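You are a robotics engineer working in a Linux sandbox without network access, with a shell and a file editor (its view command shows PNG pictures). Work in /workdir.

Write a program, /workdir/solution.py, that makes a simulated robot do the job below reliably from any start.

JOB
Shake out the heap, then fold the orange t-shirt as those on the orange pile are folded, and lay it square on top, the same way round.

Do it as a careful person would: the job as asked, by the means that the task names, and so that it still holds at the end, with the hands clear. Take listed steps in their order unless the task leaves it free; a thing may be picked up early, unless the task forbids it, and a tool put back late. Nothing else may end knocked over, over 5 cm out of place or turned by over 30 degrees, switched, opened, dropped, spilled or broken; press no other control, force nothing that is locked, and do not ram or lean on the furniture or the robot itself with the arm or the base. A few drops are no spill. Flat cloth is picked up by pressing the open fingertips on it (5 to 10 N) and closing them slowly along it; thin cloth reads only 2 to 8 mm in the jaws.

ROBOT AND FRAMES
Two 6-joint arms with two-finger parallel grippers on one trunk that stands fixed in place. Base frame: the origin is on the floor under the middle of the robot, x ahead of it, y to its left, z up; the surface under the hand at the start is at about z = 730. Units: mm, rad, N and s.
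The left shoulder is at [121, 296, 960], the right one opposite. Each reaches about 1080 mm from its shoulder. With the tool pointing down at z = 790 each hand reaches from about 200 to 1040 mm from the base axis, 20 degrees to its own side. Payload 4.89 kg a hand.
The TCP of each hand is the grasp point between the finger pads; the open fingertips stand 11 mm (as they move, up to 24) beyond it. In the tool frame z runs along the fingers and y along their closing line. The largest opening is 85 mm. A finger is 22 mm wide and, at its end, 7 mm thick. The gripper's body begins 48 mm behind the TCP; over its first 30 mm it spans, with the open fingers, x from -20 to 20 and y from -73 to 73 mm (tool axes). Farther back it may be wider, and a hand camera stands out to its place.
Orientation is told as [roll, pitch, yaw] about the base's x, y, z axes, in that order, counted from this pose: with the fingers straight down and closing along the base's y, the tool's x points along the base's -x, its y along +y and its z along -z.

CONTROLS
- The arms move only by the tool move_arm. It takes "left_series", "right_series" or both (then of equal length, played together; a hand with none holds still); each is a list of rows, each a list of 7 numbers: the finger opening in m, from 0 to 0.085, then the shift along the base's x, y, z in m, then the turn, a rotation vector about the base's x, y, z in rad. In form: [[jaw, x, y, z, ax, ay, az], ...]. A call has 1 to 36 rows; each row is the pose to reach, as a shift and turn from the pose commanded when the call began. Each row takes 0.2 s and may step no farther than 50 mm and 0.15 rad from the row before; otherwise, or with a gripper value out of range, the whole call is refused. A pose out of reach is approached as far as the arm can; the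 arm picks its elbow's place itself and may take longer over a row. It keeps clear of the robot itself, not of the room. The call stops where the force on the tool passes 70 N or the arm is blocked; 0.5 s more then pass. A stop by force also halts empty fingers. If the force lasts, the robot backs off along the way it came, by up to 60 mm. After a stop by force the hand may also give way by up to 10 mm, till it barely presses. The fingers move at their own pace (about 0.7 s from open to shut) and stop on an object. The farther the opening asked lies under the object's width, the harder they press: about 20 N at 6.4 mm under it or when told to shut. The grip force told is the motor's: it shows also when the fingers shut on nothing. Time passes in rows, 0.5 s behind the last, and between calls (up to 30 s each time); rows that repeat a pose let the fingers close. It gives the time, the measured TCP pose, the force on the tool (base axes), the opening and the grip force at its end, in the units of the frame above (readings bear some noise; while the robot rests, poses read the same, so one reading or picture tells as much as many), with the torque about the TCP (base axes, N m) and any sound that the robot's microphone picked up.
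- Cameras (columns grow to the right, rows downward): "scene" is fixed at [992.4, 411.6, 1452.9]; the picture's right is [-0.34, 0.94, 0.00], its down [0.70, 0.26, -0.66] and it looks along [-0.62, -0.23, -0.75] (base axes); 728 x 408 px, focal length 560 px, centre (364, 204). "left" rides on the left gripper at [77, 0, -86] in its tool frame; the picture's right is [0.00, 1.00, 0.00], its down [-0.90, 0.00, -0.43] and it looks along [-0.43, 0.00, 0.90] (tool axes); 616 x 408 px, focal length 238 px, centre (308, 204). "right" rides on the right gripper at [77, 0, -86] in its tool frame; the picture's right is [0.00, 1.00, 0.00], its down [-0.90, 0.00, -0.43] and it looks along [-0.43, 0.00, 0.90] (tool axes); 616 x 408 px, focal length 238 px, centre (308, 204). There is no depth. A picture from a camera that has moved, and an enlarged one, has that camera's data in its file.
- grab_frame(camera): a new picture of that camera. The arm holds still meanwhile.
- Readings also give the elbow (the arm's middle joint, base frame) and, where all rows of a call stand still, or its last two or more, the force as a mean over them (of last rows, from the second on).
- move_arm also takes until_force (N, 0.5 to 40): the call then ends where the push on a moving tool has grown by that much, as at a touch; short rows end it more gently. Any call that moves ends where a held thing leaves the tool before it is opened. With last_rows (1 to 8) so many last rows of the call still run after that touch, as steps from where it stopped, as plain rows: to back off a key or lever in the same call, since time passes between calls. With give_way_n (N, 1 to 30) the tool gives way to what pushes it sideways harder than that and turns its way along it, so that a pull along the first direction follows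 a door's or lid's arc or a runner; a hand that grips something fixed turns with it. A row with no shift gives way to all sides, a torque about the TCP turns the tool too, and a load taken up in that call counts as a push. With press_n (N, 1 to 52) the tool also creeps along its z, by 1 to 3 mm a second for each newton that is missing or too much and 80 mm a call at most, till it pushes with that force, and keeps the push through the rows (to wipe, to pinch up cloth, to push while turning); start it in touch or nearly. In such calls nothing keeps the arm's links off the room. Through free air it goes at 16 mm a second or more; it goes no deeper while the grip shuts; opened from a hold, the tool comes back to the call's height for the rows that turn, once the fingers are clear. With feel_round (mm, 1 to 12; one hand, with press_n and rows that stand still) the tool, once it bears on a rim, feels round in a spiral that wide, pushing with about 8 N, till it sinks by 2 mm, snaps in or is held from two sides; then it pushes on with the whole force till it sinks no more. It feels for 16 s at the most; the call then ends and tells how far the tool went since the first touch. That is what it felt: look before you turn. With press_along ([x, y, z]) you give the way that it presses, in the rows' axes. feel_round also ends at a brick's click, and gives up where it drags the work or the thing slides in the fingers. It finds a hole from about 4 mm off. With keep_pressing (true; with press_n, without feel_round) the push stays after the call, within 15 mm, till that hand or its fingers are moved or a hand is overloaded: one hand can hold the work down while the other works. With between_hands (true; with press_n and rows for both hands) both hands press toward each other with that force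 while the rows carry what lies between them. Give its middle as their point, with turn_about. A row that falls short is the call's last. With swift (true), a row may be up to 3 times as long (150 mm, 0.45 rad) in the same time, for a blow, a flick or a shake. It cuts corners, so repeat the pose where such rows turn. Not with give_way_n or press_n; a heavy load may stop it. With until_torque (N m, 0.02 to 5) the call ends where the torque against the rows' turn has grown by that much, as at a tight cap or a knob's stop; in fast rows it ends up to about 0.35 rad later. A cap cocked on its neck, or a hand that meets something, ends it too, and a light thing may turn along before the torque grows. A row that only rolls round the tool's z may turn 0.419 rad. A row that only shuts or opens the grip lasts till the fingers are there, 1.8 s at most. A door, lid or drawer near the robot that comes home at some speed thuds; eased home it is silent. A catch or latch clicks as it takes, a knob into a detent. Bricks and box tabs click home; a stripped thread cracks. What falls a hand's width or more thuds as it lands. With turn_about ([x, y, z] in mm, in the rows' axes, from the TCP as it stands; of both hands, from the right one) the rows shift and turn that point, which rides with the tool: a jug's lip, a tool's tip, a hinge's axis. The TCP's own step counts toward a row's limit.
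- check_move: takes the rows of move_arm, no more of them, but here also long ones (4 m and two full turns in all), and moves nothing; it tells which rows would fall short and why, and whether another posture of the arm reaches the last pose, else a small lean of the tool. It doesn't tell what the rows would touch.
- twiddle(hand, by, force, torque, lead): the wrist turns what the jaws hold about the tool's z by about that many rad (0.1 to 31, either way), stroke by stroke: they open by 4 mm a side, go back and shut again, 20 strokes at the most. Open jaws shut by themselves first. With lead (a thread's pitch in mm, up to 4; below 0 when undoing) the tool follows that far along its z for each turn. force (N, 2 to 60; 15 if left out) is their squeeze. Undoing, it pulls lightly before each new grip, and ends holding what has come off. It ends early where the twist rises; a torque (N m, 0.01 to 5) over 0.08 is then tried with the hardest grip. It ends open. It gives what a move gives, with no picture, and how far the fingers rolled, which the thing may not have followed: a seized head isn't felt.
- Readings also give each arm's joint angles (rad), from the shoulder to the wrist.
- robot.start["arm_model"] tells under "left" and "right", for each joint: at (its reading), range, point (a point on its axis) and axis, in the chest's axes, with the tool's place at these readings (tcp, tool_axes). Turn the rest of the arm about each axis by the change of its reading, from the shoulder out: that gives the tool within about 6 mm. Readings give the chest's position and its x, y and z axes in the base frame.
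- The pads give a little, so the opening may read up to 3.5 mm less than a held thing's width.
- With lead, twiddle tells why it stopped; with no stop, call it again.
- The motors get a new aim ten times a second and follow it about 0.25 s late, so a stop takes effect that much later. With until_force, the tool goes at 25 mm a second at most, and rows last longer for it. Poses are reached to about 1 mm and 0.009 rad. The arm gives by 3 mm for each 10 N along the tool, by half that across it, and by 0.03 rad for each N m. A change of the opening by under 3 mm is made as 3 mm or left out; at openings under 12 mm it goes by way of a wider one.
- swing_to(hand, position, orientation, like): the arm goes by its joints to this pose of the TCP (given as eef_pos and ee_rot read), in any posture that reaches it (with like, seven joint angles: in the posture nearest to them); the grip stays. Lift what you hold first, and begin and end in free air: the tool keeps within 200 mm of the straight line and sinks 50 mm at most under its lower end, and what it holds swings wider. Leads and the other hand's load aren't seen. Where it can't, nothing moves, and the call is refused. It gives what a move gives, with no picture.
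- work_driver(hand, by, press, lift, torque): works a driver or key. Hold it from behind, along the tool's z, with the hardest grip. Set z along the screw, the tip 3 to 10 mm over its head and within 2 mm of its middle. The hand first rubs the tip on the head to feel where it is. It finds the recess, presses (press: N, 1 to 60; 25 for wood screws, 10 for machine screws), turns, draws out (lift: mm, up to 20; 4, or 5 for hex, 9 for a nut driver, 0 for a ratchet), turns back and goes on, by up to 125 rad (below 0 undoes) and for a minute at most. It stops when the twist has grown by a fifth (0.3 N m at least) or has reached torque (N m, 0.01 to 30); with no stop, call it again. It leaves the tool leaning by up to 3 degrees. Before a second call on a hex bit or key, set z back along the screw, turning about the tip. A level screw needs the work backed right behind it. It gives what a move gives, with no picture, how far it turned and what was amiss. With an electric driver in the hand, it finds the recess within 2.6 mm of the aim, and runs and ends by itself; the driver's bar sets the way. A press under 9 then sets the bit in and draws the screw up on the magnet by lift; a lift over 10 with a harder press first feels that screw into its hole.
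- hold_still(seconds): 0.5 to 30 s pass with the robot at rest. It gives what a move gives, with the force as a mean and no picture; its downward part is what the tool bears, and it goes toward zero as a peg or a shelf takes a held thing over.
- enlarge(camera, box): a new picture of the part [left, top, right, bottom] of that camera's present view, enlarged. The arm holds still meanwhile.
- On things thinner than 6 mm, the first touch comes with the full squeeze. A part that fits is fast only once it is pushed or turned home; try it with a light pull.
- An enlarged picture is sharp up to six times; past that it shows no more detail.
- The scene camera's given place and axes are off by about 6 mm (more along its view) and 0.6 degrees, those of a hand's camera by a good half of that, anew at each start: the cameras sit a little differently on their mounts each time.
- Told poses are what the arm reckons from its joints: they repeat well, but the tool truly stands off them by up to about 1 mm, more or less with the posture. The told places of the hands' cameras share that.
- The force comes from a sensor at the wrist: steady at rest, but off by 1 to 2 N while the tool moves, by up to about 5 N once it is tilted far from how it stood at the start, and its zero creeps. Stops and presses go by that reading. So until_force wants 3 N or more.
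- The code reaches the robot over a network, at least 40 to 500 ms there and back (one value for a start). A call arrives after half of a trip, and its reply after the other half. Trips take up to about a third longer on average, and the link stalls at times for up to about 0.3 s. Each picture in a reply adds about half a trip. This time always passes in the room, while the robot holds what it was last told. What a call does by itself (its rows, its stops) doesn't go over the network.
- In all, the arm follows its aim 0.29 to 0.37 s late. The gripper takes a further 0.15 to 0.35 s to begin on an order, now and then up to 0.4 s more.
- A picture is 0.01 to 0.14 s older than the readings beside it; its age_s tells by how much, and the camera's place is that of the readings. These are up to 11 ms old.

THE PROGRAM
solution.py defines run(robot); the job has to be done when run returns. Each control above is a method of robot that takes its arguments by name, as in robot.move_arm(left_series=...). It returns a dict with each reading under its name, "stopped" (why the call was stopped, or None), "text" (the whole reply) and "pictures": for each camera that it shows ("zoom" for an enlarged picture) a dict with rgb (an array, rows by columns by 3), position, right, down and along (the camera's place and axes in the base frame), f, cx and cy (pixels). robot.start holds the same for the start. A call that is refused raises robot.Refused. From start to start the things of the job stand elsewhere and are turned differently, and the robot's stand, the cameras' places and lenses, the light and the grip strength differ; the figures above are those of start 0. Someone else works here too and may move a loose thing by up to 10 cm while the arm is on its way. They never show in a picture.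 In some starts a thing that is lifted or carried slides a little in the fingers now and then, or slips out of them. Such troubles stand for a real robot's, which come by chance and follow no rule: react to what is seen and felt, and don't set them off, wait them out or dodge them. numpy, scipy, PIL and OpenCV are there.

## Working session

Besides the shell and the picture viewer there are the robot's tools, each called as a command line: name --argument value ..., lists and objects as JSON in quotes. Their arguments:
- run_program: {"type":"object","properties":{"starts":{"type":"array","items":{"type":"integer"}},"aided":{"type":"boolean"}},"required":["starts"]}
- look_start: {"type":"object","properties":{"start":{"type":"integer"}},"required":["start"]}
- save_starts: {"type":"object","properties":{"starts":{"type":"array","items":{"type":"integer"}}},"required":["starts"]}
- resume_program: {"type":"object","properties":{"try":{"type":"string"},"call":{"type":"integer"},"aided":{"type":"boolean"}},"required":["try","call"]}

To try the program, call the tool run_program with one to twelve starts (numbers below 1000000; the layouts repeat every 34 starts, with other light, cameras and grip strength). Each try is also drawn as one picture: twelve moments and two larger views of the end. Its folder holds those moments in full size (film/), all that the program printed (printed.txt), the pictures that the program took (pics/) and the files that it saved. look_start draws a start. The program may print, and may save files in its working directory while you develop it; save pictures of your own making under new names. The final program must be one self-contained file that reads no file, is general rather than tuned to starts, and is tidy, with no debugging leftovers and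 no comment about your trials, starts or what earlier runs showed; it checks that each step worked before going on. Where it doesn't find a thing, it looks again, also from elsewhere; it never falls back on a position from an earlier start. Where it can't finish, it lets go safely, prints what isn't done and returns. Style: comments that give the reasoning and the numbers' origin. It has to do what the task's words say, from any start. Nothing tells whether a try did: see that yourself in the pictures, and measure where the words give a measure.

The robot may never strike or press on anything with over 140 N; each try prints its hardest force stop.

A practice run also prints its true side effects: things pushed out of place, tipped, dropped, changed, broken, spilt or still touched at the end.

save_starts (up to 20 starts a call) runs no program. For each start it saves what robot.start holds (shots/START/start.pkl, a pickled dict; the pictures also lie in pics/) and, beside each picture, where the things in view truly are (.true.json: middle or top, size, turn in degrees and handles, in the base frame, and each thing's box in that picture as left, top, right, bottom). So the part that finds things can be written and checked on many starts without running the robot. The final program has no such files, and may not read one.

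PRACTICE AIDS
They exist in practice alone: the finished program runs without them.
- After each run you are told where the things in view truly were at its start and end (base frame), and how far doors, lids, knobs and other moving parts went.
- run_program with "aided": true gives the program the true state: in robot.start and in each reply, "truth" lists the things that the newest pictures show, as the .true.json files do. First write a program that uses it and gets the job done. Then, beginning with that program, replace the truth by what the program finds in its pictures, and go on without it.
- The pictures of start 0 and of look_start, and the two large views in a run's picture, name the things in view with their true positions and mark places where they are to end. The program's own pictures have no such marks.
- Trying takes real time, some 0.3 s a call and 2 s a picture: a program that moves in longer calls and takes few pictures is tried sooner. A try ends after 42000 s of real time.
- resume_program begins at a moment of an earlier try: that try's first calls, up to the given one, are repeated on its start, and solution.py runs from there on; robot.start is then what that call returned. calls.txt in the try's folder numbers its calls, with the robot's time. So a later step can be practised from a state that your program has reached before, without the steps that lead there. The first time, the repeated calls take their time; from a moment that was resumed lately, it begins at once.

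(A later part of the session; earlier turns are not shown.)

View /workdir/view/a.png

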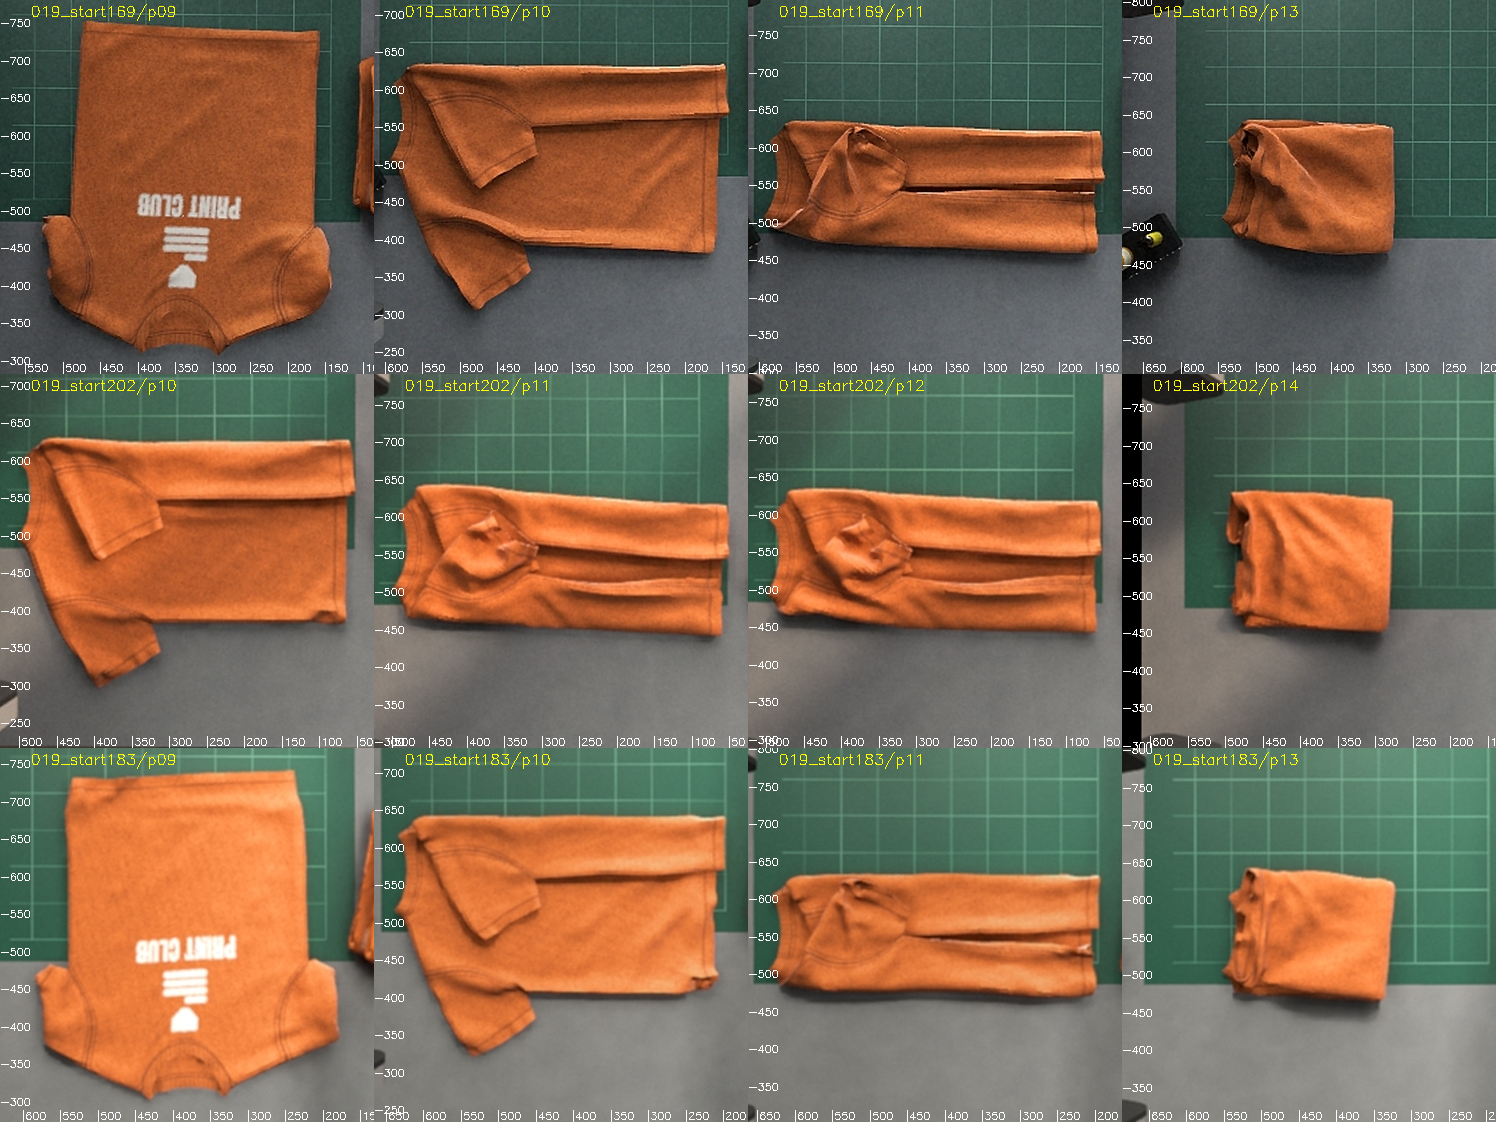

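```bash
cd /workdir; ls; wc -l src/*.py; cat src/a_head.py
```

```text
__pycache__
dev
pics
runs
shots
solution.py
src
src_017
start0
view
   70 src/a_head.py
  273 src/b_arms.py
  153 src/c_sight.py
  558 src/d_job.py
 1054 total
"""Shake out the orange t-shirt, fold it like those on the pile and lay it on top.

1. Survey: the table's edges, the pile (place, turn, height) and the free lane to its left.
2. Shake out: a cloth that hangs from one point has a corner lowest, and one that hangs from two
   corners lays itself open when it is drawn down onto the table. That is repeated until the hem
   shows; hung from its hem, the shirt comes to lie flat, and it is laid with the print up.
3. Fold: lifted along one fold line, the shirt drops that side behind it and is laid on its face.
   The other side is folded over, then the hem is folded up to the collar.
4. Stack: the pack is lifted by its fold and drawn onto the pile with the print up.

Every step is checked in the jaws and in a picture; a spoilt fold is shaken out again.
Lengths are in mm, in the base frame; a height is counted from the table.
"""
import math
import pickle  # DEV
import time  # DEV
import traceback  # DEV
from collections import namedtuple

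import cv2
import numpy as np
from scipy import ndimage
from scipy.spatial.transform import Rotation

HANDS = ("left", "right")
TABLE_Z = 730.0
UP = np.array([0.0, 0.0, 1.0])
AHEAD, LEFT = np.array([1.0, 0.0]), np.array([0.0, 1.0])

# The shirt, as measured flat: hem to collar points, width of the body, collar's middle to sleeve tip.
SHIRT_LENGTH, SHIRT_WIDTH, SLEEVE_REACH = 427.0, 312.0, 238.0


class Setback(Exception):
    """A step did not work; the message tells what was seen or felt."""


def log(*a):  # DEV
    with open("log.txt", "a") as f:  # DEV
        print(*[np.round(x, 1).tolist() if isinstance(x, (np.ndarray, float)) else x for x in a], file=f)  # DEV
  # DEV
  # DEV
def unit(v):
    return np.asarray(v, float) / max(np.linalg.norm(v), 1e-9)


def distance(a, b):
    return np.linalg.norm(np.subtract(a, b), axis=-1)


def wrap(angle):
    return (angle + math.pi) % (2 * math.pi) - math.pi


def heading(v):
    return math.atan2(v[1], v[0])


def direction(angle):
    return np.array([math.cos(angle), math.sin(angle)])


def across(v):
    return np.array([-v[1], v[0]])


def above(xy, height):
    return np.array([xy[0], xy[1], TABLE_Z + height])
```

```bash
cd /workdir; cat src/b_arms.py
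```

```text
# ---------------------------------------------------------------- the arms' shape

# A pose is that of the shut fingertips, which stand TIP beyond the TCP; None means "as before".
Pose = namedtuple("Pose", "tip rot jaw", defaults=(None, None, None))
TIP = 24.0
BASE = {"left": np.array([60.0, 420.0, 960.0]), "right": np.array([60.0, -420.0, 960.0])}


def tool(yaw, tilt=0.0, roll=0.0):
    """A hand that points down. Tilted, both fingertips stay level; rolled, one stands lower than the other."""
    return Rotation.from_euler("xyz", [roll, -tilt, yaw])


def leant(rot, lean):
    """rot with the fingers swung toward the level vector lean, by its length in rad."""
    return Rotation.from_rotvec([lean[1], -lean[0], 0.0]) * rot


class Arm:
    """An arm as capsules, elbow up; the lengths are those of robot.start["arm_model"].

    The hands work as little as 140 mm apart, and the robot's own check lets grippers meet.
    """
    RADII = np.array([60, 60, 50, 55, 38, 40, 40, 40, 40, 20, 12, 20.0])
    GAPS = np.array([40, 40, 40, 48, 40, 40, 12, 12, 12, 12, 12, 12.0])  # the robot wants more room round its links

    def __init__(self, hand, tip, rot):
        ahead, closing, back = rot.as_matrix().T
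        side = 1 if hand == "left" else -1
        shoulder = BASE[hand]
        wrist = tip + (242 + TIP) * back
        radius = max(distance(wrist[:2], shoulder[:2]), 135.0)
        self.heading = heading(wrist - shoulder) + side * math.asin(134 / radius)
        self.roll = wrap(heading(closing) - math.pi / 2 - self.heading)
        forward = np.array([*direction(self.heading), 0.0])
        inward = side * np.array([forward[1], -forward[0], 0.0])
        offset = unit(np.cross(side * inward, back))
        knuckle = wrist + 100 * offset
        level, rise = (knuckle - shoulder) @ forward, knuckle[2] - shoulder[2]
        span = math.hypot(level, rise)
        pitch = math.atan2(rise, level) + math.acos(min(1.0, (425 ** 2 + span ** 2 - 392 ** 2) / (2 * 425 * span)))
        elbow = shoulder + 425 * (math.cos(pitch) * forward + math.sin(pitch) * UP)
        camera = tip - 77 * ahead + (86 + TIP) * back
        self.links = np.array([
            (shoulder - 100 * UP, shoulder + 20 * UP), (shoulder + 38 * inward, shoulder + 158 * inward),
            (shoulder + 138 * inward, elbow + 138 * inward), (elbow + 27 * inward, elbow + 147 * inward),
            (elbow + 7 * inward, knuckle - 127 * inward), (knuckle - 147 * inward, knuckle - 7 * inward),
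            (knuckle + 10 * offset, knuckle - 110 * offset), (wrist + 20 * back, wrist - 100 * back),
            (wrist - 100 * back, tip + 124 * back), (tip + 99 * back - 35 * closing, tip + 99 * back + 35 * closing),
            (tip + 74 * back, tip + 14 * back), (camera, camera)])
        # Under 0, the arm is stretched out, or its wrist is too near its own base.
        self.room = min(795 - span, radius - 195, self.gaps(self, slice(3))[:, 5:].min() - 45)

    def gaps(self, other, links=slice(None)):
        mine = self.links[links]
        points = mine[:, :1] + np.linspace(0, 1, 10)[:, None] * (mine[:, 1:] - mine[:, :1])
        along = other.links[:, 1] - other.links[:, 0]
        apart = points[:, :, None] - other.links[:, 0]
        share = np.clip((apart * along).sum(-1) / np.maximum((along * along).sum(-1), 1e-9), 0, 1)
        nearest = np.linalg.norm(apart - share[..., None] * along, axis=-1).min(1)
        return nearest - self.RADII[links, None] - self.RADII

    def clearance(self, other):
        return (self.gaps(other) - np.maximum.outer(self.GAPS, self.GAPS)).min()


def eased(poses, leans):
    """Leans (hand -> level vector, starting from those given) with which both arms can take their poses."""
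    def arm(hand, lean):
        return Arm(hand, poses[hand].tip, leant(poses[hand].rot, lean))

    def strain(arms):
        return -sum(min(0.0, room) for room in (
            arms["left"].room, arms["right"].room, arms["left"].clearance(arms["right"])))

    arms = {hand: arm(hand, leans.get(hand, (0, 0))) for hand in HANDS}
    least = strain(arms)
    while least > 0:
        trials = [(hand, lean + 0.08 * step) for hand, lean in leans.items() for step in (AHEAD, -AHEAD, LEFT, -LEFT)]
        trials = [(hand, lean, {**arms, hand: arm(hand, lean)}) for hand, lean in trials if np.linalg.norm(lean) < 1.2]
        strains = [strain(trial[2]) for trial in trials]
        if not trials or min(strains) > max(least - 1, 0):
            break
        hand, lean, arms = trials[int(np.argmin(strains))]
        leans, least = {**leans, hand: lean}, min(strains)
    return leans


def choose_grips(spots, closings, turn=0.0, slew=0.6, scoop=0.0):
    """For each hand the (yaw, tilt, roll) that pinches most nearly upright and along the heading asked.

    The wrist must be left room to turn on by turn; scoop points the fingers toward that heading by so many rad.
    Gives None if the spots can't be reached together.
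    """
    usable = {}
    for hand, spot in spots.items():
        options = sorted(
            (2 * abs(off) + 2.5 * tilt ** 2 + 0.5 * abs(tilt) + 0.05 * abs(yaw), (yaw, tilt, -side * scoop))
            for off in np.arange(-slew, slew + 0.01, 0.2) for tilt in np.arange(-0.7, 0.71, 0.1)
            for side in (1, -1) for yaw in [wrap(closings[hand] + off + side * math.pi / 2)])
        usable[hand] = []
        for cost, grip in options:
            arm = Arm(hand, above(spot, 0), tool(*grip))
            if arm.room > -5 and max(abs(arm.roll), abs(arm.roll + turn)) < 2.5:
                usable[hand].append((cost, grip, arm))
            if len(usable[hand]) >= (30 if len(spots) > 1 else 1):
                break
    if len(spots) == 1:
        return {hand: found[0][1] for hand, found in usable.items() if found} or None
    pairs = sorted(((a, b) for a in usable["left"] for b in usable["right"]), key=lambda ab: ab[0][0] + ab[1][0])
    return next(({"left": a[1], "right": b[1]} for a, b in pairs if a[2].clearance(b[2]) > 3), None)


# ---------------------------------------------------------------- moving

def between(start, end, count):
    """count even steps from one set of poses (hand -> Pose) to another."""
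    turns = {hand: (end[hand].rot * start[hand].rot.inv()).as_rotvec() for hand in end}
    return [{hand: Pose(start[hand].tip + share * (end[hand].tip - start[hand].tip),
                        Rotation.from_rotvec(share * turns[hand]) * start[hand].rot,
                        start[hand].jaw + share * (end[hand].jaw - start[hand].jaw)) for hand in end}
            for share in np.arange(1, count + 1) / count]


def rows_needed(start, end, pace, turn):
    return max(1, *(math.ceil(max(distance(end[hand].tip, start[hand].tip) / pace,
                                  (end[hand].rot * start[hand].rot.inv()).magnitude() / turn) - 1e-6) for hand in end))


class Hands:
    """Moves the hands through poses in the base frame, and remembers what they were last told."""

    def __init__(self, robot):
        self.robot = robot
        self.reply = robot.start
        self.pose = {hand: self.measured(hand, min(85.0, self.reply[hand + "_opening"])) for hand in HANDS}
        self.calls = 0  # DEV

    def measured(self, hand, jaw):
        rot = Rotation.from_euler("xyz", self.reply[hand + "_ee_rot"])
        return Pose(np.array(self.reply[hand + "_eef_pos"]) - TIP * rot.apply(UP), rot, jaw)

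    def holds(self, hand):
        """Two layers of the shirt read 1.5 mm in the shut jaws, empty jaws 0."""
        return self.pose[hand].jaw < 1 and self.reply[hand + "_opening"] > 0.6

    def play(self, rows, **options):
        """Sends rows (each hand -> Pose) as they are; raises Setback where the hands don't get there."""
        def tcp(pose):
            return pose.tip + TIP * pose.rot.apply(UP)

        for first in range(0, len(rows), 36):
            chunk = rows[first:first + 36]
            series = {hand + "_series": [
                [float(v) for v in (row[hand].jaw / 1000, *(tcp(row[hand]) - tcp(self.pose[hand])) / 1000,
                                    *(row[hand].rot * self.pose[hand].rot.inv()).as_rotvec())]
                for row in chunk] for hand in chunk[0]}
            t, c = time.time(), self.reply["clock"]  # DEV
            self.reply = self.robot.move_arm(**series, **options)
            by_feel = "press_n" in options or "until_force" in options
            short = False
            for hand, aim in chunk[-1].items():
                got = self.measured(hand, aim.jaw)
                miss = distance(got.tip, aim.tip)
                self.pose[hand] = got if by_feel or self.reply["stopped"] or miss > 8 else aim
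                short |= miss > 25
                if miss > 8 and not by_feel:  # DEV
                    log("   SHORT", hand, aim.tip, got.tip, self.reply["text"][-300:].replace("\n", "; "))  # DEV
            self.calls += 1  # DEV
            log("  call", self.calls, "t=%.1f dt=%.1f real %.0f" % (self.reply["clock"], self.reply["clock"] - c, time.time() - t), (self.reply["stopped"] or "")[:90], *["%s %s o=%.1f" % (h[0], self.measured(h, 0).tip.round().tolist(), self.reply[h + "_opening"]) for h in chunk[0]], *[np.array(self.reply[h + "_contact_force"]) for h in chunk[0] if by_feel])  # DEV
            if not by_feel and (short or self.reply["stopped"]):
                raise Setback(self.reply["stopped"] or "an arm fell short of its aim")

    def move(self, *steps, pace=45.0, **options):
        """Goes straight from step to step (hand -> Pose, and maybe "pace" in mm a row of 0.2 s).

        An empty step holds still for a row. The hands lean where reach or the other arm asks for it,
        but not wide open fingers near the table, which have to stay level.
        """
        hands = [hand for hand in HANDS if any(hand in step for step in steps)]
        swift = max(step.get("pace", pace) for step in steps) > 45
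        turn = 0.4 if swift else 0.145  # rad a row; move_arm allows 0.45 and 0.15
        last = before = {hand: self.pose[hand] for hand in hands}
        rows, leans = [], {}
        for step in steps:
            aim = {hand: Pose(*(old if new is None else new for new, old in zip(step.get(hand, Pose()), last[hand])))
                   for hand in hands}
            for row in between(last, aim, rows_needed(last, aim, step.get("pace", pace), 0.85 * turn)):
                if any(distance(row[hand].tip, before[hand].tip) > 0.1 for hand in hands):
                    leans = eased({**self.pose, **row}, {
                        hand: 0.8 * leans.get(hand, np.zeros(2)) for hand, pose in row.items()
                        if pose.jaw <= 30 or pose.tip[2] > TABLE_Z + 45})
                row = {hand: pose._replace(rot=leant(pose.rot, leans.get(hand, (0, 0)))) for hand, pose in row.items()}
                rows += between(before, row, rows_needed(before, row, 140, turn))
                before = row
            last = aim
        self.play(rows, **(dict(options, swift=True) if swift else options))

    def way_to(self, aims):
        """Steps that take empty hands up and over to aims, turning by the side where the wrist has no stop."""
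        half = {}
        for hand, aim in aims.items():
            now = self.pose[hand]
            start, end = Arm(hand, now.tip, now.rot), Arm(hand, aim.tip, aim.rot)
            tip = (now.tip + aim.tip) / 2
            half[hand] = Pose(above(tip, max(tip[2] - TABLE_Z, 150)),  # the bottles stand up to 115 high
                              tool((start.heading + start.roll + end.heading + end.roll) / 2))
        rise = {hand: Pose(above(pose.tip, 120)) for hand, pose in self.pose.items() if pose.tip[2] < TABLE_Z + 100}
        return [dict(step, pace=125) for step in (rise, half, aims) if step]

    def pinch(self, spots, grips, jaw=40.0, thickness=4.0):
        """Presses the open fingers on the cloth at spots (hand -> xy) and shuts them; tries up to three times."""
        def over(hands, height, jaw):
            # Shutting lengthens the fingers, so the open ones touch 13 mm lower, along the tool's own axis.
            return {hand: Pose(above(spots[hand], thickness + 11 * abs(math.sin(grips[hand][1])))
                               + height * tool(*grips[hand]).apply(UP), tool(*grips[hand]), jaw) for hand in hands}

        self.move(*self.way_to(over(spots, 115, jaw)), over(spots, 30, jaw), over(spots, 6, jaw), pace=100)
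        empty = list(spots)
        for attempt in range(3):
            if attempt:
                jaw += 10
                self.move(over(empty, 14, 0), over(empty, 14, jaw), over(empty, 6, jaw))
            self.play([{hand: self.pose[hand]._replace(jaw=opening) for hand in empty}
                       for opening in [jaw] * 4 + [0.0]], press_n=7)
            empty = [hand for hand in empty if not self.holds(hand)]
            if not empty:
                return
        raise Setback("the fingers shut on nothing")

    def carry(self, *steps, **options):
        """Moves as move does, and makes sure that no hand has lost its cloth on the way."""
        holding = [hand for hand in HANDS if self.holds(hand)]
        self.move(*steps, **options)
        if not all(self.holds(hand) for hand in holding):
            raise Setback("the shirt slipped out of the fingers")

    def let_go(self, onward=np.zeros(2)):
        """Opens the shut hands and draws them on and up, so that they comb the pinched edge flat."""
        shut = {hand: pose for hand, pose in self.pose.items() if pose.jaw < 1}
        if shut:
            self.move({hand: Pose(jaw=30) for hand in shut},
                      {hand: Pose(pose.tip + [*(30 * onward), 4]) for hand, pose in shut.items()},
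                      {hand: Pose(pose.tip + [*(50 * onward), 55]) for hand, pose in shut.items()}, pace=30)


class Span:
    """Both hands on a level line, holding cloth; it is moved and turned about its middle as one."""

    def __init__(self, hands, grips):
        left, right = (hands.pose[hand].tip[:2] for hand in HANDS)
        self.middle, self.gap, self.angle = (left + right) / 2, distance(left, right), heading(left - right)
        self.yaws = {hand: grips[hand][0] for hand in HANDS}

    def at(self, middle, height, angle=math.pi / 2, lean=(0, 0)):
        """angle is the heading from the right hand to the left one."""
        turn = wrap(angle - self.angle)
        return {hand: Pose(above(middle + side * self.gap / 2 * direction(angle), height),
                           leant(tool(self.yaws[hand] + turn), lean)) for hand, side in zip(HANDS, (1, -1))}

    def hoist(self, middle, height, clear, angle=math.pi / 2):
        """Steps from where it was pinched to that place; it starts to turn at the height clear."""
        turn = wrap(angle - self.angle)
        return [self.at(self.middle, 40, self.angle), self.at(self.middle, clear, self.angle)] + [
            self.at(self.middle + share * (middle - self.middle), clear + min(1, 1.5 * share) * (height - clear),
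                    self.angle + share * turn) for share in (0.25, 0.5, 0.75, 1)]


def shakes(pose_at, height, drop, count):
    """Steps that jerk a hanging cloth down and up; pose_at gives the hands' poses for a height."""
    return [{}] + [dict(pose_at(height - dip), pace=140) for dip in (drop, 0)] * count + [{}]
```

```bash
cd /workdir; cat src/c_sight.py
```

```text
# ---------------------------------------------------------------- seeing

# Pictures are redrawn as seen from straight above, on a grid that covers all that the arms reach.
CELL = 2.0
GRID = np.stack(np.meshgrid(np.arange(150, 1100, CELL), np.arange(-360, 900, CELL), indexing="ij"), -1)
CAMERA_TILT = 0.44  # a hand's camera looks toward the fingers by so many rad
WIDE_BOX, CLOSE_BOX = [100, 0, 516, 276], [188, 124, 428, 283]  # the open fingers only reach into their corners


def top_view(picture, height, image):
    """image (in the picture's pixels) on GRID, true for what lies at that height; 0 outside the picture."""
    rays = np.dstack([GRID, np.full(GRID.shape[:2], TABLE_Z + height)]) - picture["position"]
    scale = picture["f"] / np.maximum(rays @ picture["along"], 1.0)
    column = picture["cx"] - 0.5 + scale * (rays @ picture["right"])
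    row = picture["cy"] - 0.5 + scale * (rays @ picture["down"])
    return cv2.remap(image, column.astype(np.float32), row.astype(np.float32), cv2.INTER_LINEAR)


def colours(picture, height):
    """The top view's red, green and blue, with the colour cast taken out by the grey of the table."""
    rgb = np.moveaxis(top_view(picture, height, cv2.GaussianBlur(picture["rgb"], (0, 0), 0.8)).astype(float), -1, 0)
    grey = (rgb.min(0) > 0.7 * rgb.max(0)) & (rgb.max(0) > 60) & (rgb.max(0) < 240)
    cast = np.median(rgb[:, grey] / rgb[1, grey], axis=1) if grey.any() else np.ones(3)
    return np.where(rgb < 250, rgb / cast[:, None, None], rgb)


def is_orange(r, g, b):
    """By ratios, which hold in light and shade (about r : g : b = 10 : 5 : 2.5) until the sun clips the red."""
    return ((r > 28) & (r - b > 0.42 * r) & (g - b > 0.10 * (r - b)) & (r - g > 0.2 * (r - b))
            | (r > 235) & (r - b > 52))


def patches(mask):
    """The mask's connected patches, the largest first, without threads and without the gaps that the print leaves."""
    filled = ndimage.binary_fill_holes(ndimage.binary_closing(mask, iterations=3))
    labels, _ = ndimage.label(ndimage.binary_opening(filled, np.ones((4, 4))))
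    sizes = np.bincount(labels.ravel())[1:]
    return [labels == k + 1 for k in np.argsort(-sizes)[:4] if sizes[k] * CELL ** 2 > 1500]


def table_edge(picture, axis, start):
    """Going down that axis of GRID from start, the first straight border that is not the mat's or a shirt's."""
    r, g, b = rgb = colours(picture, 0)
    ignored = ndimage.binary_dilation((g > 1.2 * r) | (r > 2.4 * b) & (r > 120) | (rgb.sum(0) == 0), iterations=4)
    level = np.log(rgb + 10)
    step = np.abs(np.roll(level, 2, axis + 1) - np.roll(level, -2, axis + 1)).max(0)
    along = GRID[..., 1 - axis]
    band = (abs(along - start[1 - axis]) < 260) & ~ignored
    share = ((step > 0.16) & band).sum(1 - axis) / np.maximum(band.sum(1 - axis), 200)
    places = GRID[..., axis].max(1 - axis)
    found = places[(share > 0.6) & (places < start[axis])]
    return found.max() - 3 if len(found) else None


class Outline:
    """A patch of orange cloth: its points, its rim and the points of white print on it."""

    def __init__(self, mask, rgb):
        inner = ndimage.binary_erosion(mask, iterations=4)
        self.points = GRID[mask]
        self.rim = GRID[mask & ~ndimage.binary_erosion(mask)]
        self.print = GRID[inner & (rgb.min(0) > 0.68 * rgb.max(0)) & ~is_orange(*rgb)]
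        self.area = len(self.points) * CELL ** 2
        self.face_up = len(self.print) * CELL ** 2 > 1200  # the whole print has 6000 mm2

    def extreme(self, toward):
        return self.rim[np.argmax(self.rim @ toward)]

    def outward(self, tip):
        return unit(tip - self.points[distance(self.points, tip) < 45].mean(0))

    def is_corner(self, tip):
        """A straight edge fills half of a circle round it, a square corner a quarter."""
        return (distance(self.points, tip) < 40).sum() * CELL ** 2 < 0.40 * math.pi * 40 ** 2

    def ends(self):
        hull = cv2.convexHull(self.rim.astype(np.float32))[:, 0].astype(float)
        spans = distance(hull[:, None], hull)
        return hull[list(np.unravel_index(spans.argmax(), spans.shape))]

    def box(self, toward):
        """The least rectangle round it: middle, the axis nearest to toward, length and width, share filled."""
        middle, _, degrees = cv2.minAreaRect(self.rim.astype(np.float32))
        axis = max((direction(math.radians(degrees + 90 * k)) for k in range(4)), key=lambda a: a @ toward)
        length, width = np.ptp(self.rim @ axis) + CELL, np.ptp(self.rim @ across(axis)) + CELL
        return np.array(middle, float), axis, length, width, self.area / (length * width)

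    def edge_at(self, point, toward):
        """Where the line through point along toward leaves the cloth."""
        offsets = self.points - point
        on_line = abs(offsets @ across(toward)) < 5
        if not on_line.any():
            raise Setback("the shirt is not where its outline leads one to expect")
        return point + toward * (offsets[on_line] @ toward).max()

    def hem(self):
        """The hem's two corners and the direction to the collar, if the hem lies open; else None.

        No other part of the shirt ends in a rectangle as wide as the body and 150 mm deep.
        """
        points, best, most = self.points[::3], None, 0.86
        for angle in np.arange(0, 2 * math.pi, 0.05):
            up = direction(angle)
            depth, side = points @ up - (self.rim @ up).min(), points @ across(up)
            width = np.ptp(side[depth < 150])
            filled = 3 * CELL ** 2 * (depth < 150).sum() / (150 * max(width, 1))
            if abs(width - SHIRT_WIDTH) < 48 and filled > most:
                best, most = up, filled
        if best is None:
            return None
        end = self.rim[self.rim @ best < (self.rim @ best).min() + 150]
        return [end[np.argmax(end @ (side * across(best) - best))] for side in (1, -1)], best

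    def collar(self, hem_middle, up):
        """Fits the line of collar and shoulders: the middle of the collar's points, its axis, the mean misfit."""
        sides = np.arange(-120, 121, 4)
        fits = []
        for turn in np.arange(-0.24, 0.25, 0.04):
            axis = direction(heading(up) + turn)
            origin = hem_middle + SHIRT_LENGTH * up
            bins = np.clip(np.round((self.rim - origin) @ across(axis) / 4).astype(int) + 50, 0, 100)
            skyline = np.full(101, -200.0)
            np.maximum.at(skyline, bins, (self.rim - origin) @ axis)
            for shift in range(-64, 65, 4):
                misses = skyline[(sides + shift) // 4 + 50] + shoulder_drop(sides)
                level = np.median(misses)
                fits.append((np.abs(misses - level).mean(), origin + shift * across(axis) + level * axis, axis))
        misfit, middle, axis = min(fits, key=lambda fit: fit[0])
        return middle, axis, misfit


def shoulder_drop(side):
    """How far the shirt's top edge lies under the collar's points, which stand 48 mm from the middle."""
    return np.where(np.abs(side) < 48, 10 * (1 - (side / 48) ** 2), 0.5 * (np.abs(side) - 48))


class Pile(namedtuple("Pile", "middle axis length width height print_middle")):
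    """The pile's outline; its axis points to the collar."""

    def hides(self, picture, height, margin):
        """The cells of a top view for that height which the pile covers, grown by margin."""
        corners = self.middle + np.array([
            i * (self.length / 2 + margin) * self.axis + j * (self.width / 2 + margin) * across(self.axis)
            for i in (1, -1) for j in (1, -1)])
        eye, rise = picture["position"][:2], picture["position"][2] - TABLE_Z
        seen = np.vstack([eye + (corners - eye) * (rise - height) / (rise - level) for level in (0, self.height)])
        cells = np.round((seen - GRID[0, 0]) / CELL)[:, ::-1].astype(np.int32)
        return cv2.fillConvexPoly(np.zeros(GRID.shape[:2], np.uint8), cv2.convexHull(cells), 1) > 0

    def left_edge(self):
        return self.middle[1] + (self.length * abs(self.axis[1]) + self.width * abs(self.axis[0])) / 2
```

```bash
cd /workdir; sed -n 1,290p src/d_job.py
```

```text
# ---------------------------------------------------------------- the job

# Where a hand is out of the other's way; the right one is also out of the view.
PARKED = {"left": Pose(above((420, 640), 350), tool(0.0), 40), "right": Pose(above((350, -320), 250), tool(0.5), 40)}


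class Job:
    def __init__(self, robot):
        self.robot = robot
        self.hands = Hands(robot)
        self.camera_error = np.zeros(2)
        self.near = self.right = None  # the table's edges
        self.pile = None
        self.wall = None  # the y at which other things begin, left of the pile
        self.over_pile = False  # the shirt has been carried there
        self.shots = 0  # DEV

    # ------------------------------------------------------------ looking

    def picture(self, xy, box, yaw=math.pi / 2, height=640):
        """An enlarged picture, straight down from the left hand's camera at that place."""
        rot = tool(yaw, -CAMERA_TILT)
        tip = above(xy, height) - rot.apply([-77, 0, 86 + TIP])
        self.hands.move(*self.hands.way_to({"left": Pose(tip, rot, 85), "right": PARKED["right"]}))
        reply = self.robot.enlarge(camera="left", box=box)
        picture = reply["pictures"]["zoom"]
        picture = dict(picture, position=np.array(picture["position"]) - [*self.camera_error, 0])
        self.hands.calls += 1  # DEV
        self.shots += 1  # DEV
        pickle.dump(dict(picture, truth=reply.get("truth")), open("p%02d.pkl" % self.shots, "wb"))  # DEV
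        log("picture", self.shots, [(x["own_corners"], x["neck"], x["lies_open"], x["top_z"]) for x in (reply.get("truth") or []) if x["name"] == "orange t-shirt"])  # DEV
        return picture

    def outlines(self, picture, height, without=None):
        """The patches of cloth over the table; the floor beyond its edges is nearly as orange."""
        rgb = colours(picture, height)
        eye, rise = picture["position"][:2], picture["position"][2] - TABLE_Z
        ground = eye + (GRID - eye) * rise / (rise - height)
        mask = is_orange(*rgb) & (ground[..., 0] > self.near + 2) & (ground[..., 1] > self.right + 2)
        if without is not None:
            mask &= ~without
        return [Outline(patch, rgb) for patch in patches(mask)]

    def align_camera(self):
        """The camera sits a little off on its mount. Turned half round, it errs by as much the other way."""
        place = np.array([460.0, 380.0])  # near the shoulder, where the hand can turn at that height
        cell = np.round((place - GRID[0, 0]) / CELL).astype(int)
        window = np.s_[cell[0] - 56:cell[0] + 200, cell[1] - 50:cell[1] + 50]  # what the fingers hide in neither view
        turned, usual = (np.log(colours(self.picture(place, WIDE_BOX, yaw), 0)[1][window] + 10)
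                         for yaw in (-math.pi / 2, math.pi / 2))
        shift, match = cv2.phaseCorrelate(turned, usual, cv2.createHanningWindow(usual.shape[::-1], cv2.CV_64F))
        if match > 0.1 and math.hypot(*shift) * CELL < 50:
            self.camera_error = np.array(shift[::-1]) * CELL / 2
        log("camera error", self.camera_error, 100 * match)  # DEV

    def survey(self):
        self.align_camera()
        for y in (260, 60, 460, 160):
            picture = self.picture((600, y), WIDE_BOX)
            self.near = self.near or table_edge(picture, 0, (600, y - 100))
            self.right = table_edge(picture, 1, (600, y)) or GRID[0, 0, 1]
            found = self.near and self.find_pile(picture, 40)
            self.pile = found and self.measure_pile(found)
            if self.pile:
                break
        else:
            raise Setback("the pile of folded shirts was not found")
        self.feel_pile()
        log("survey", self.near, self.right, self.pile, self.pile.left_edge())  # DEV

    def find_pile(self, picture, height):
        """Folded shirts make a well filled rectangle with the print nearer to the fold than to the collar."""
        for outline in self.outlines(picture, height):
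            if outline.face_up:
                print_middle = outline.print.mean(0)
                middle, axis, length, width, filled = outline.box(unit(outline.points.mean(0) - print_middle))
                log("pile?", middle, axis, length, width, 100 * filled, print_middle, len(outline.print) * 4)  # DEV
                if filled > 0.82 and 200 < length < 270 and 160 < width < 230:
                    return Pile(middle, axis, length, width, height, print_middle)
        return None

    def measure_pile(self, guess):
        return self.find_pile(self.pile_picture(guess), guess.height)

    def pile_picture(self, pile):
        return self.picture(pile.middle, CLOSE_BOX, height=540)

    def feel_pile(self):
        """The pile's height, by a touch: there is no depth in the pictures."""
        start = Pose(above(self.pile.middle, 125), tool(math.pi / 2), 0)
        self.hands.move(*self.hands.way_to({"left": start}))
        self.hands.move({"left": Pose(above(self.pile.middle, 10))}, pace=12, until_force=3.5)
        height = self.hands.pose["left"].tip[2] - TABLE_Z
        self.hands.move({"left": start._replace(jaw=40)})
        self.pile = self.pile._replace(height=height)

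    def look(self, height=5.0):
        """The shirt's outline in the lane left of the pile, true for an edge at that height."""
        for shift in (0, -200, 220):
            picture = self.picture((self.near + 330, self.pile.left_edge() + 385 + shift), WIDE_BOX)
            if self.pile_has_moved(picture):
                self.pile = self.measure_pile(self.pile) or self.pile
                picture = self.picture((self.near + 330, self.pile.left_edge() + 385 + shift), WIDE_BOX)
            self.wall = self.wall or self.find_wall(picture)
            found = self.outlines(picture, height, self.pile.hides(picture, height, 6))
            if found and found[0].area > 6000:
                log("look: area", found[0].area, "print", len(found[0].print) * 4, "wall", self.wall)  # DEV
                return found[0]
        raise Setback("the shirt was not found on the table")

    def pile_has_moved(self, picture):
        """Whether anything but plain cloth shows where the pile's top was, outside its print."""
        rgb = colours(picture, self.pile.height)
        plain = self.pile._replace(height=0).hides(picture, 0, -14) & (distance(GRID, self.pile.print_middle) > 75)
        return (plain & (rgb.sum(0) > 0) & ~is_orange(*rgb)).sum() * CELL ** 2 > 1200

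    def find_wall(self, picture):
        """Where the lane ends on the left: at what is much darker than the table, or blue."""
        r, g, b = rgb = colours(picture, 0)
        edge = self.pile.left_edge()
        searched = (abs(GRID[..., 0] - picture["position"][0]) < 250) & (GRID[..., 1] > edge + 400) & (rgb.sum(0) > 0)
        grey = np.median(rgb.max(0)[searched])
        thing = searched & ((rgb.max(0) < 0.3 * grey) & ~is_orange(r, g, b) | (b > 1.5 * r) & (b > 1.2 * g))
        return GRID[ndimage.binary_opening(thing, iterations=4)][:, 1].min(initial=edge + 520)

    # ------------------------------------------------------------ shaking out

    def shake_out(self, last):
        """Goes on till the shirt lies flat with the print up; gives its outline, hem corners and collar.

        last tells how it was laid last: by "one" hand, by "two" corners, by the "hem", or None in any other way.
        """
        pairs = hem_lays = 0  # such lays since it last hung from one hand
        for _ in range(12):
            shirt = self.look()
            hem = last in ("two", "hem") and shirt.hem()
            try:
                if hem:
                    corners, up = hem
                    collar, axis, misfit = shirt.collar(np.mean(corners, 0), up)
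                    length = distance(collar, np.mean(corners, 0))
                    log("hem", corners[0], corners[1], "collar", collar, "misfit", misfit, "length", length, shirt.face_up)  # DEV
                    flat = misfit < 5 and length > SHIRT_LENGTH - 16 and distance(*corners) > SHIRT_WIDTH - 30
                    if flat and shirt.face_up and self.crease_grips(shirt, corners, collar, axis):
                        return shirt, corners, collar, axis
                    # Laid by its sleeves, the shirt has its shoulders hanging over the print: no telling yet.
                    turn_over = last == "hem" and not shirt.face_up
                    if hem_lays < 3 and self.lay_by_hem(corners, up, turn_over):
                        last, hem_lays = "hem", hem_lays + 1
                        continue
                tips = self.two_corners(shirt, last, pairs)
                if tips is not None and self.lay_by_corners(shirt, tips):
                    last, pairs = "two", pairs + 1
                    continue
                self.lay_by_one(shirt, last)
                last, pairs, hem_lays = "one", 0, 0
            except Setback as setback:
                print("While shaking out:", setback)
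                log("SETBACK", setback)  # DEV
                last, pairs = "one" if self.put_down() else None, 0
        raise Setback("the shirt could not be laid flat")

    @staticmethod
    def two_corners(shirt, last, pairs):
        """The two corners to take next, or None."""
        if last == "one":
            # Only corners are more than 440 mm apart: both sleeves, or a sleeve and the far hem corner.
            tips = shirt.ends()
            return tips if distance(*tips) > 440 else None
        if last != "two" or pairs > 2:
            return None
        # Laid by a sleeve and a hem corner, the other sleeve lies farthest, on the side of that hem corner.
        held = [shirt.extreme(side * LEFT - 0.6 * AHEAD) for side in (1, -1)]
        offsets = shirt.rim - np.mean(held, 0)
        far = shirt.rim[np.argmax(offsets[:, 0] + 0.25 * abs(offsets[:, 1]))]
        other = max(held, key=lambda tip: distance(tip, far))
        return [far, other] if shirt.is_corner(far) and distance(far, other) > 290 else None

    def lay_by_one(self, shirt, last):
        """Lifts the shirt by a tip, shakes it and lays it out long."""
        middle = self.one_hand_way()[1] if last == "one" else shirt.points.mean(0)
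        rim = shirt.rim[distance(shirt.rim, middle).argsort()[::-1]]
        while len(rim):
            outward = shirt.outward(rim[0])
            spots = {"left": rim[0] - 10 * outward}
            grips = choose_grips(spots, {"left": heading(outward)})
            if grips:
                log("ONE", spots)  # DEV
                self.hands.pinch(spots, grips)
                return self.lay_long("left")
            rim = rim[distance(rim, rim[0]) > 60]
        raise Setback("the shirt lies out of reach")

    def one_hand_way(self):
        """A diagonal of the lane: from before the pile's left edge to where only the left hand reaches."""
        start = np.array([max(self.near + 90, 330), self.pile.left_edge() + 20])
        return start, start + (390, 380)

    def lay_long(self, hand):
        start, end = self.one_hand_way()
        if hand == "right":
            end = start + (470, 100)
        now = self.hands.pose[hand]
        arm = Arm(hand, now.tip, now.rot)
        yaw = min((heading(end - start) + side * math.pi / 2 for side in (-1, 1)),
                  key=lambda option: abs(arm.heading + arm.roll - option))

        def at(height):
            return {hand: Pose(above(start, height), tool(yaw))}

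        # 620 mm lifts the longest diagonal (510) clear of the table, and of the pile.
        half = self.hands.way_to(at(620))[-2][hand]
        self.hands.carry({hand: Pose(now.tip + 60 * UP), "pace": 35},
                         {hand: half._replace(tip=above(half.tip, 420))}, at(620),
                         *shakes(at, 620, 130, 2), {}, at(525), {hand: Pose(above(end, 14)), "pace": 70}, pace=90)
        self.hands.let_go()

    def take_two(self, spots, closings, jaw=40.0):
        """Pinches both spots, the left hand the one more to the left; gives their Span, or None if out of reach."""
        order = sorted(range(2), key=lambda k: 0.3 * spots[k][0] - spots[k][1])
        for order in (order, order[::-1]):
            places = {hand: spots[k] for hand, k in zip(HANDS, order)}
            turn = wrap(math.pi / 2 - heading(places["left"] - places["right"]))
            grips = abs(turn) < 2.0 and choose_grips(places, {hand: closings[k] for hand, k in zip(HANDS, order)}, turn)
            if grips:
                self.hands.pinch(places, grips, jaw)
                return Span(self.hands, grips)
        return None

    def draw_down(self, span, end, way, hang, drag, shake_steps=()):
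        """Lays what hangs from the span, moving along way (+-AHEAD); the part that lies is dragged smooth."""
        start = end - way * (hang + drag)
        lean = -0.45 * way  # the fingers trail, so that the pinched edge falls forward
        self.hands.carry(*shake_steps, span.at(start, hang + 40), {}, {}, pace=85)
        self.hands.carry(span.at(start + 10 * way, hang), span.at(end - (0.6 * drag + 25) * way, 45, lean=lean),
                         dict(span.at(end, 13, lean=lean), pace=30), pace=55)
        self.hands.let_go(way)

    def lay_by_corners(self, shirt, tips):
        """Hangs the shirt between two tips, drawn taut, shakes it and lays it down toward the robot."""
        outwards = [shirt.outward(tip) for tip in tips]
        log("TWO", tips[0], tips[1])  # DEV
        span = self.take_two([tip - 10 * out for tip, out in zip(tips, outwards)], [heading(out) for out in outwards])
        if span is None:
            return False
        hang, edge = 335, self.pile.left_edge()  # from the line of the sleeve tips down to the hem
        middle = np.array([640.0, edge + 195])
        span.gap -= 15
        self.hands.carry(*span.hoist(middle, hang + 50, 150), {}, pace=90)
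        left, right = (self.hands.pose[hand].tip for hand in HANDS)
        self.hands.carry({"right": Pose(right - [0, max(560 - span.gap, 10), 0])}, pace=10, until_force=3.5)
        span.gap = distance(left, self.hands.pose["right"].tip) - 16
        middle[1] = min(middle[1], self.wall - 40 - span.gap / 2)
        log("taut", span.gap)  # DEV
        end = np.array([max(self.near + 70, 345), middle[1]])
        self.draw_down(span, end, -AHEAD, hang, 40, [span.at(middle, hang + 50)] + shakes(
            lambda height: span.at(middle, height), hang + 50, 120, 2))
        return True

    def lay_by_hem(self, corners, up, turn_over):
        """Hangs the shirt from its hem and lays it flat.

        Pinched along the hem, the cloth leaves the fingers sideways and lies down as it was. To be turned
        over it must leave them straight down, so it is then pinched across the hem.
        """
        along = unit(corners[1] - corners[0])
        inset, closing = (15, up) if turn_over else (9, along)
        log("HEM", turn_over)  # DEV
        spots = [corners[0] + inset * along + 8 * up, corners[1] - inset * along + 8 * up]
        span = self.take_two(spots, [heading(closing)] * 2, 38)
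        if span is None:
            return False
        # What was on top faces the way that up points, as turned with the span; drawn away from it, it stays on top.
        facing = direction(heading(up) + math.pi / 2 - span.angle)[0] * (-1 if turn_over else 1)
        edge = self.pile.left_edge()
        if facing < 0:
            way, end = AHEAD, np.array([max(self.near + 25, 295) + SHIRT_LENGTH, edge + 205])
        else:
            way, end = -AHEAD, np.array([max(self.near + 70, 380), edge + 230])
        hang = SHIRT_LENGTH - 5
        middle = np.array([np.clip(end[0] - way[0] * hang, 430, 660), end[1]])
        span.gap = min(span.gap + 6, SHIRT_WIDTH)
        self.draw_down(span, end, way, hang, 35, span.hoist(middle, hang + 60, 200) + shakes(
            lambda height: span.at(middle, height), hang + 60, 110, 2))
        return True

    def put_down(self):
        """After a setback: lays what is still held out in the lane and frees the hands; tells if there was any."""
        holding = [hand for hand in HANDS if self.hands.holds(hand)][:1]
        idle = [hand for hand in HANDS if hand not in holding]
```

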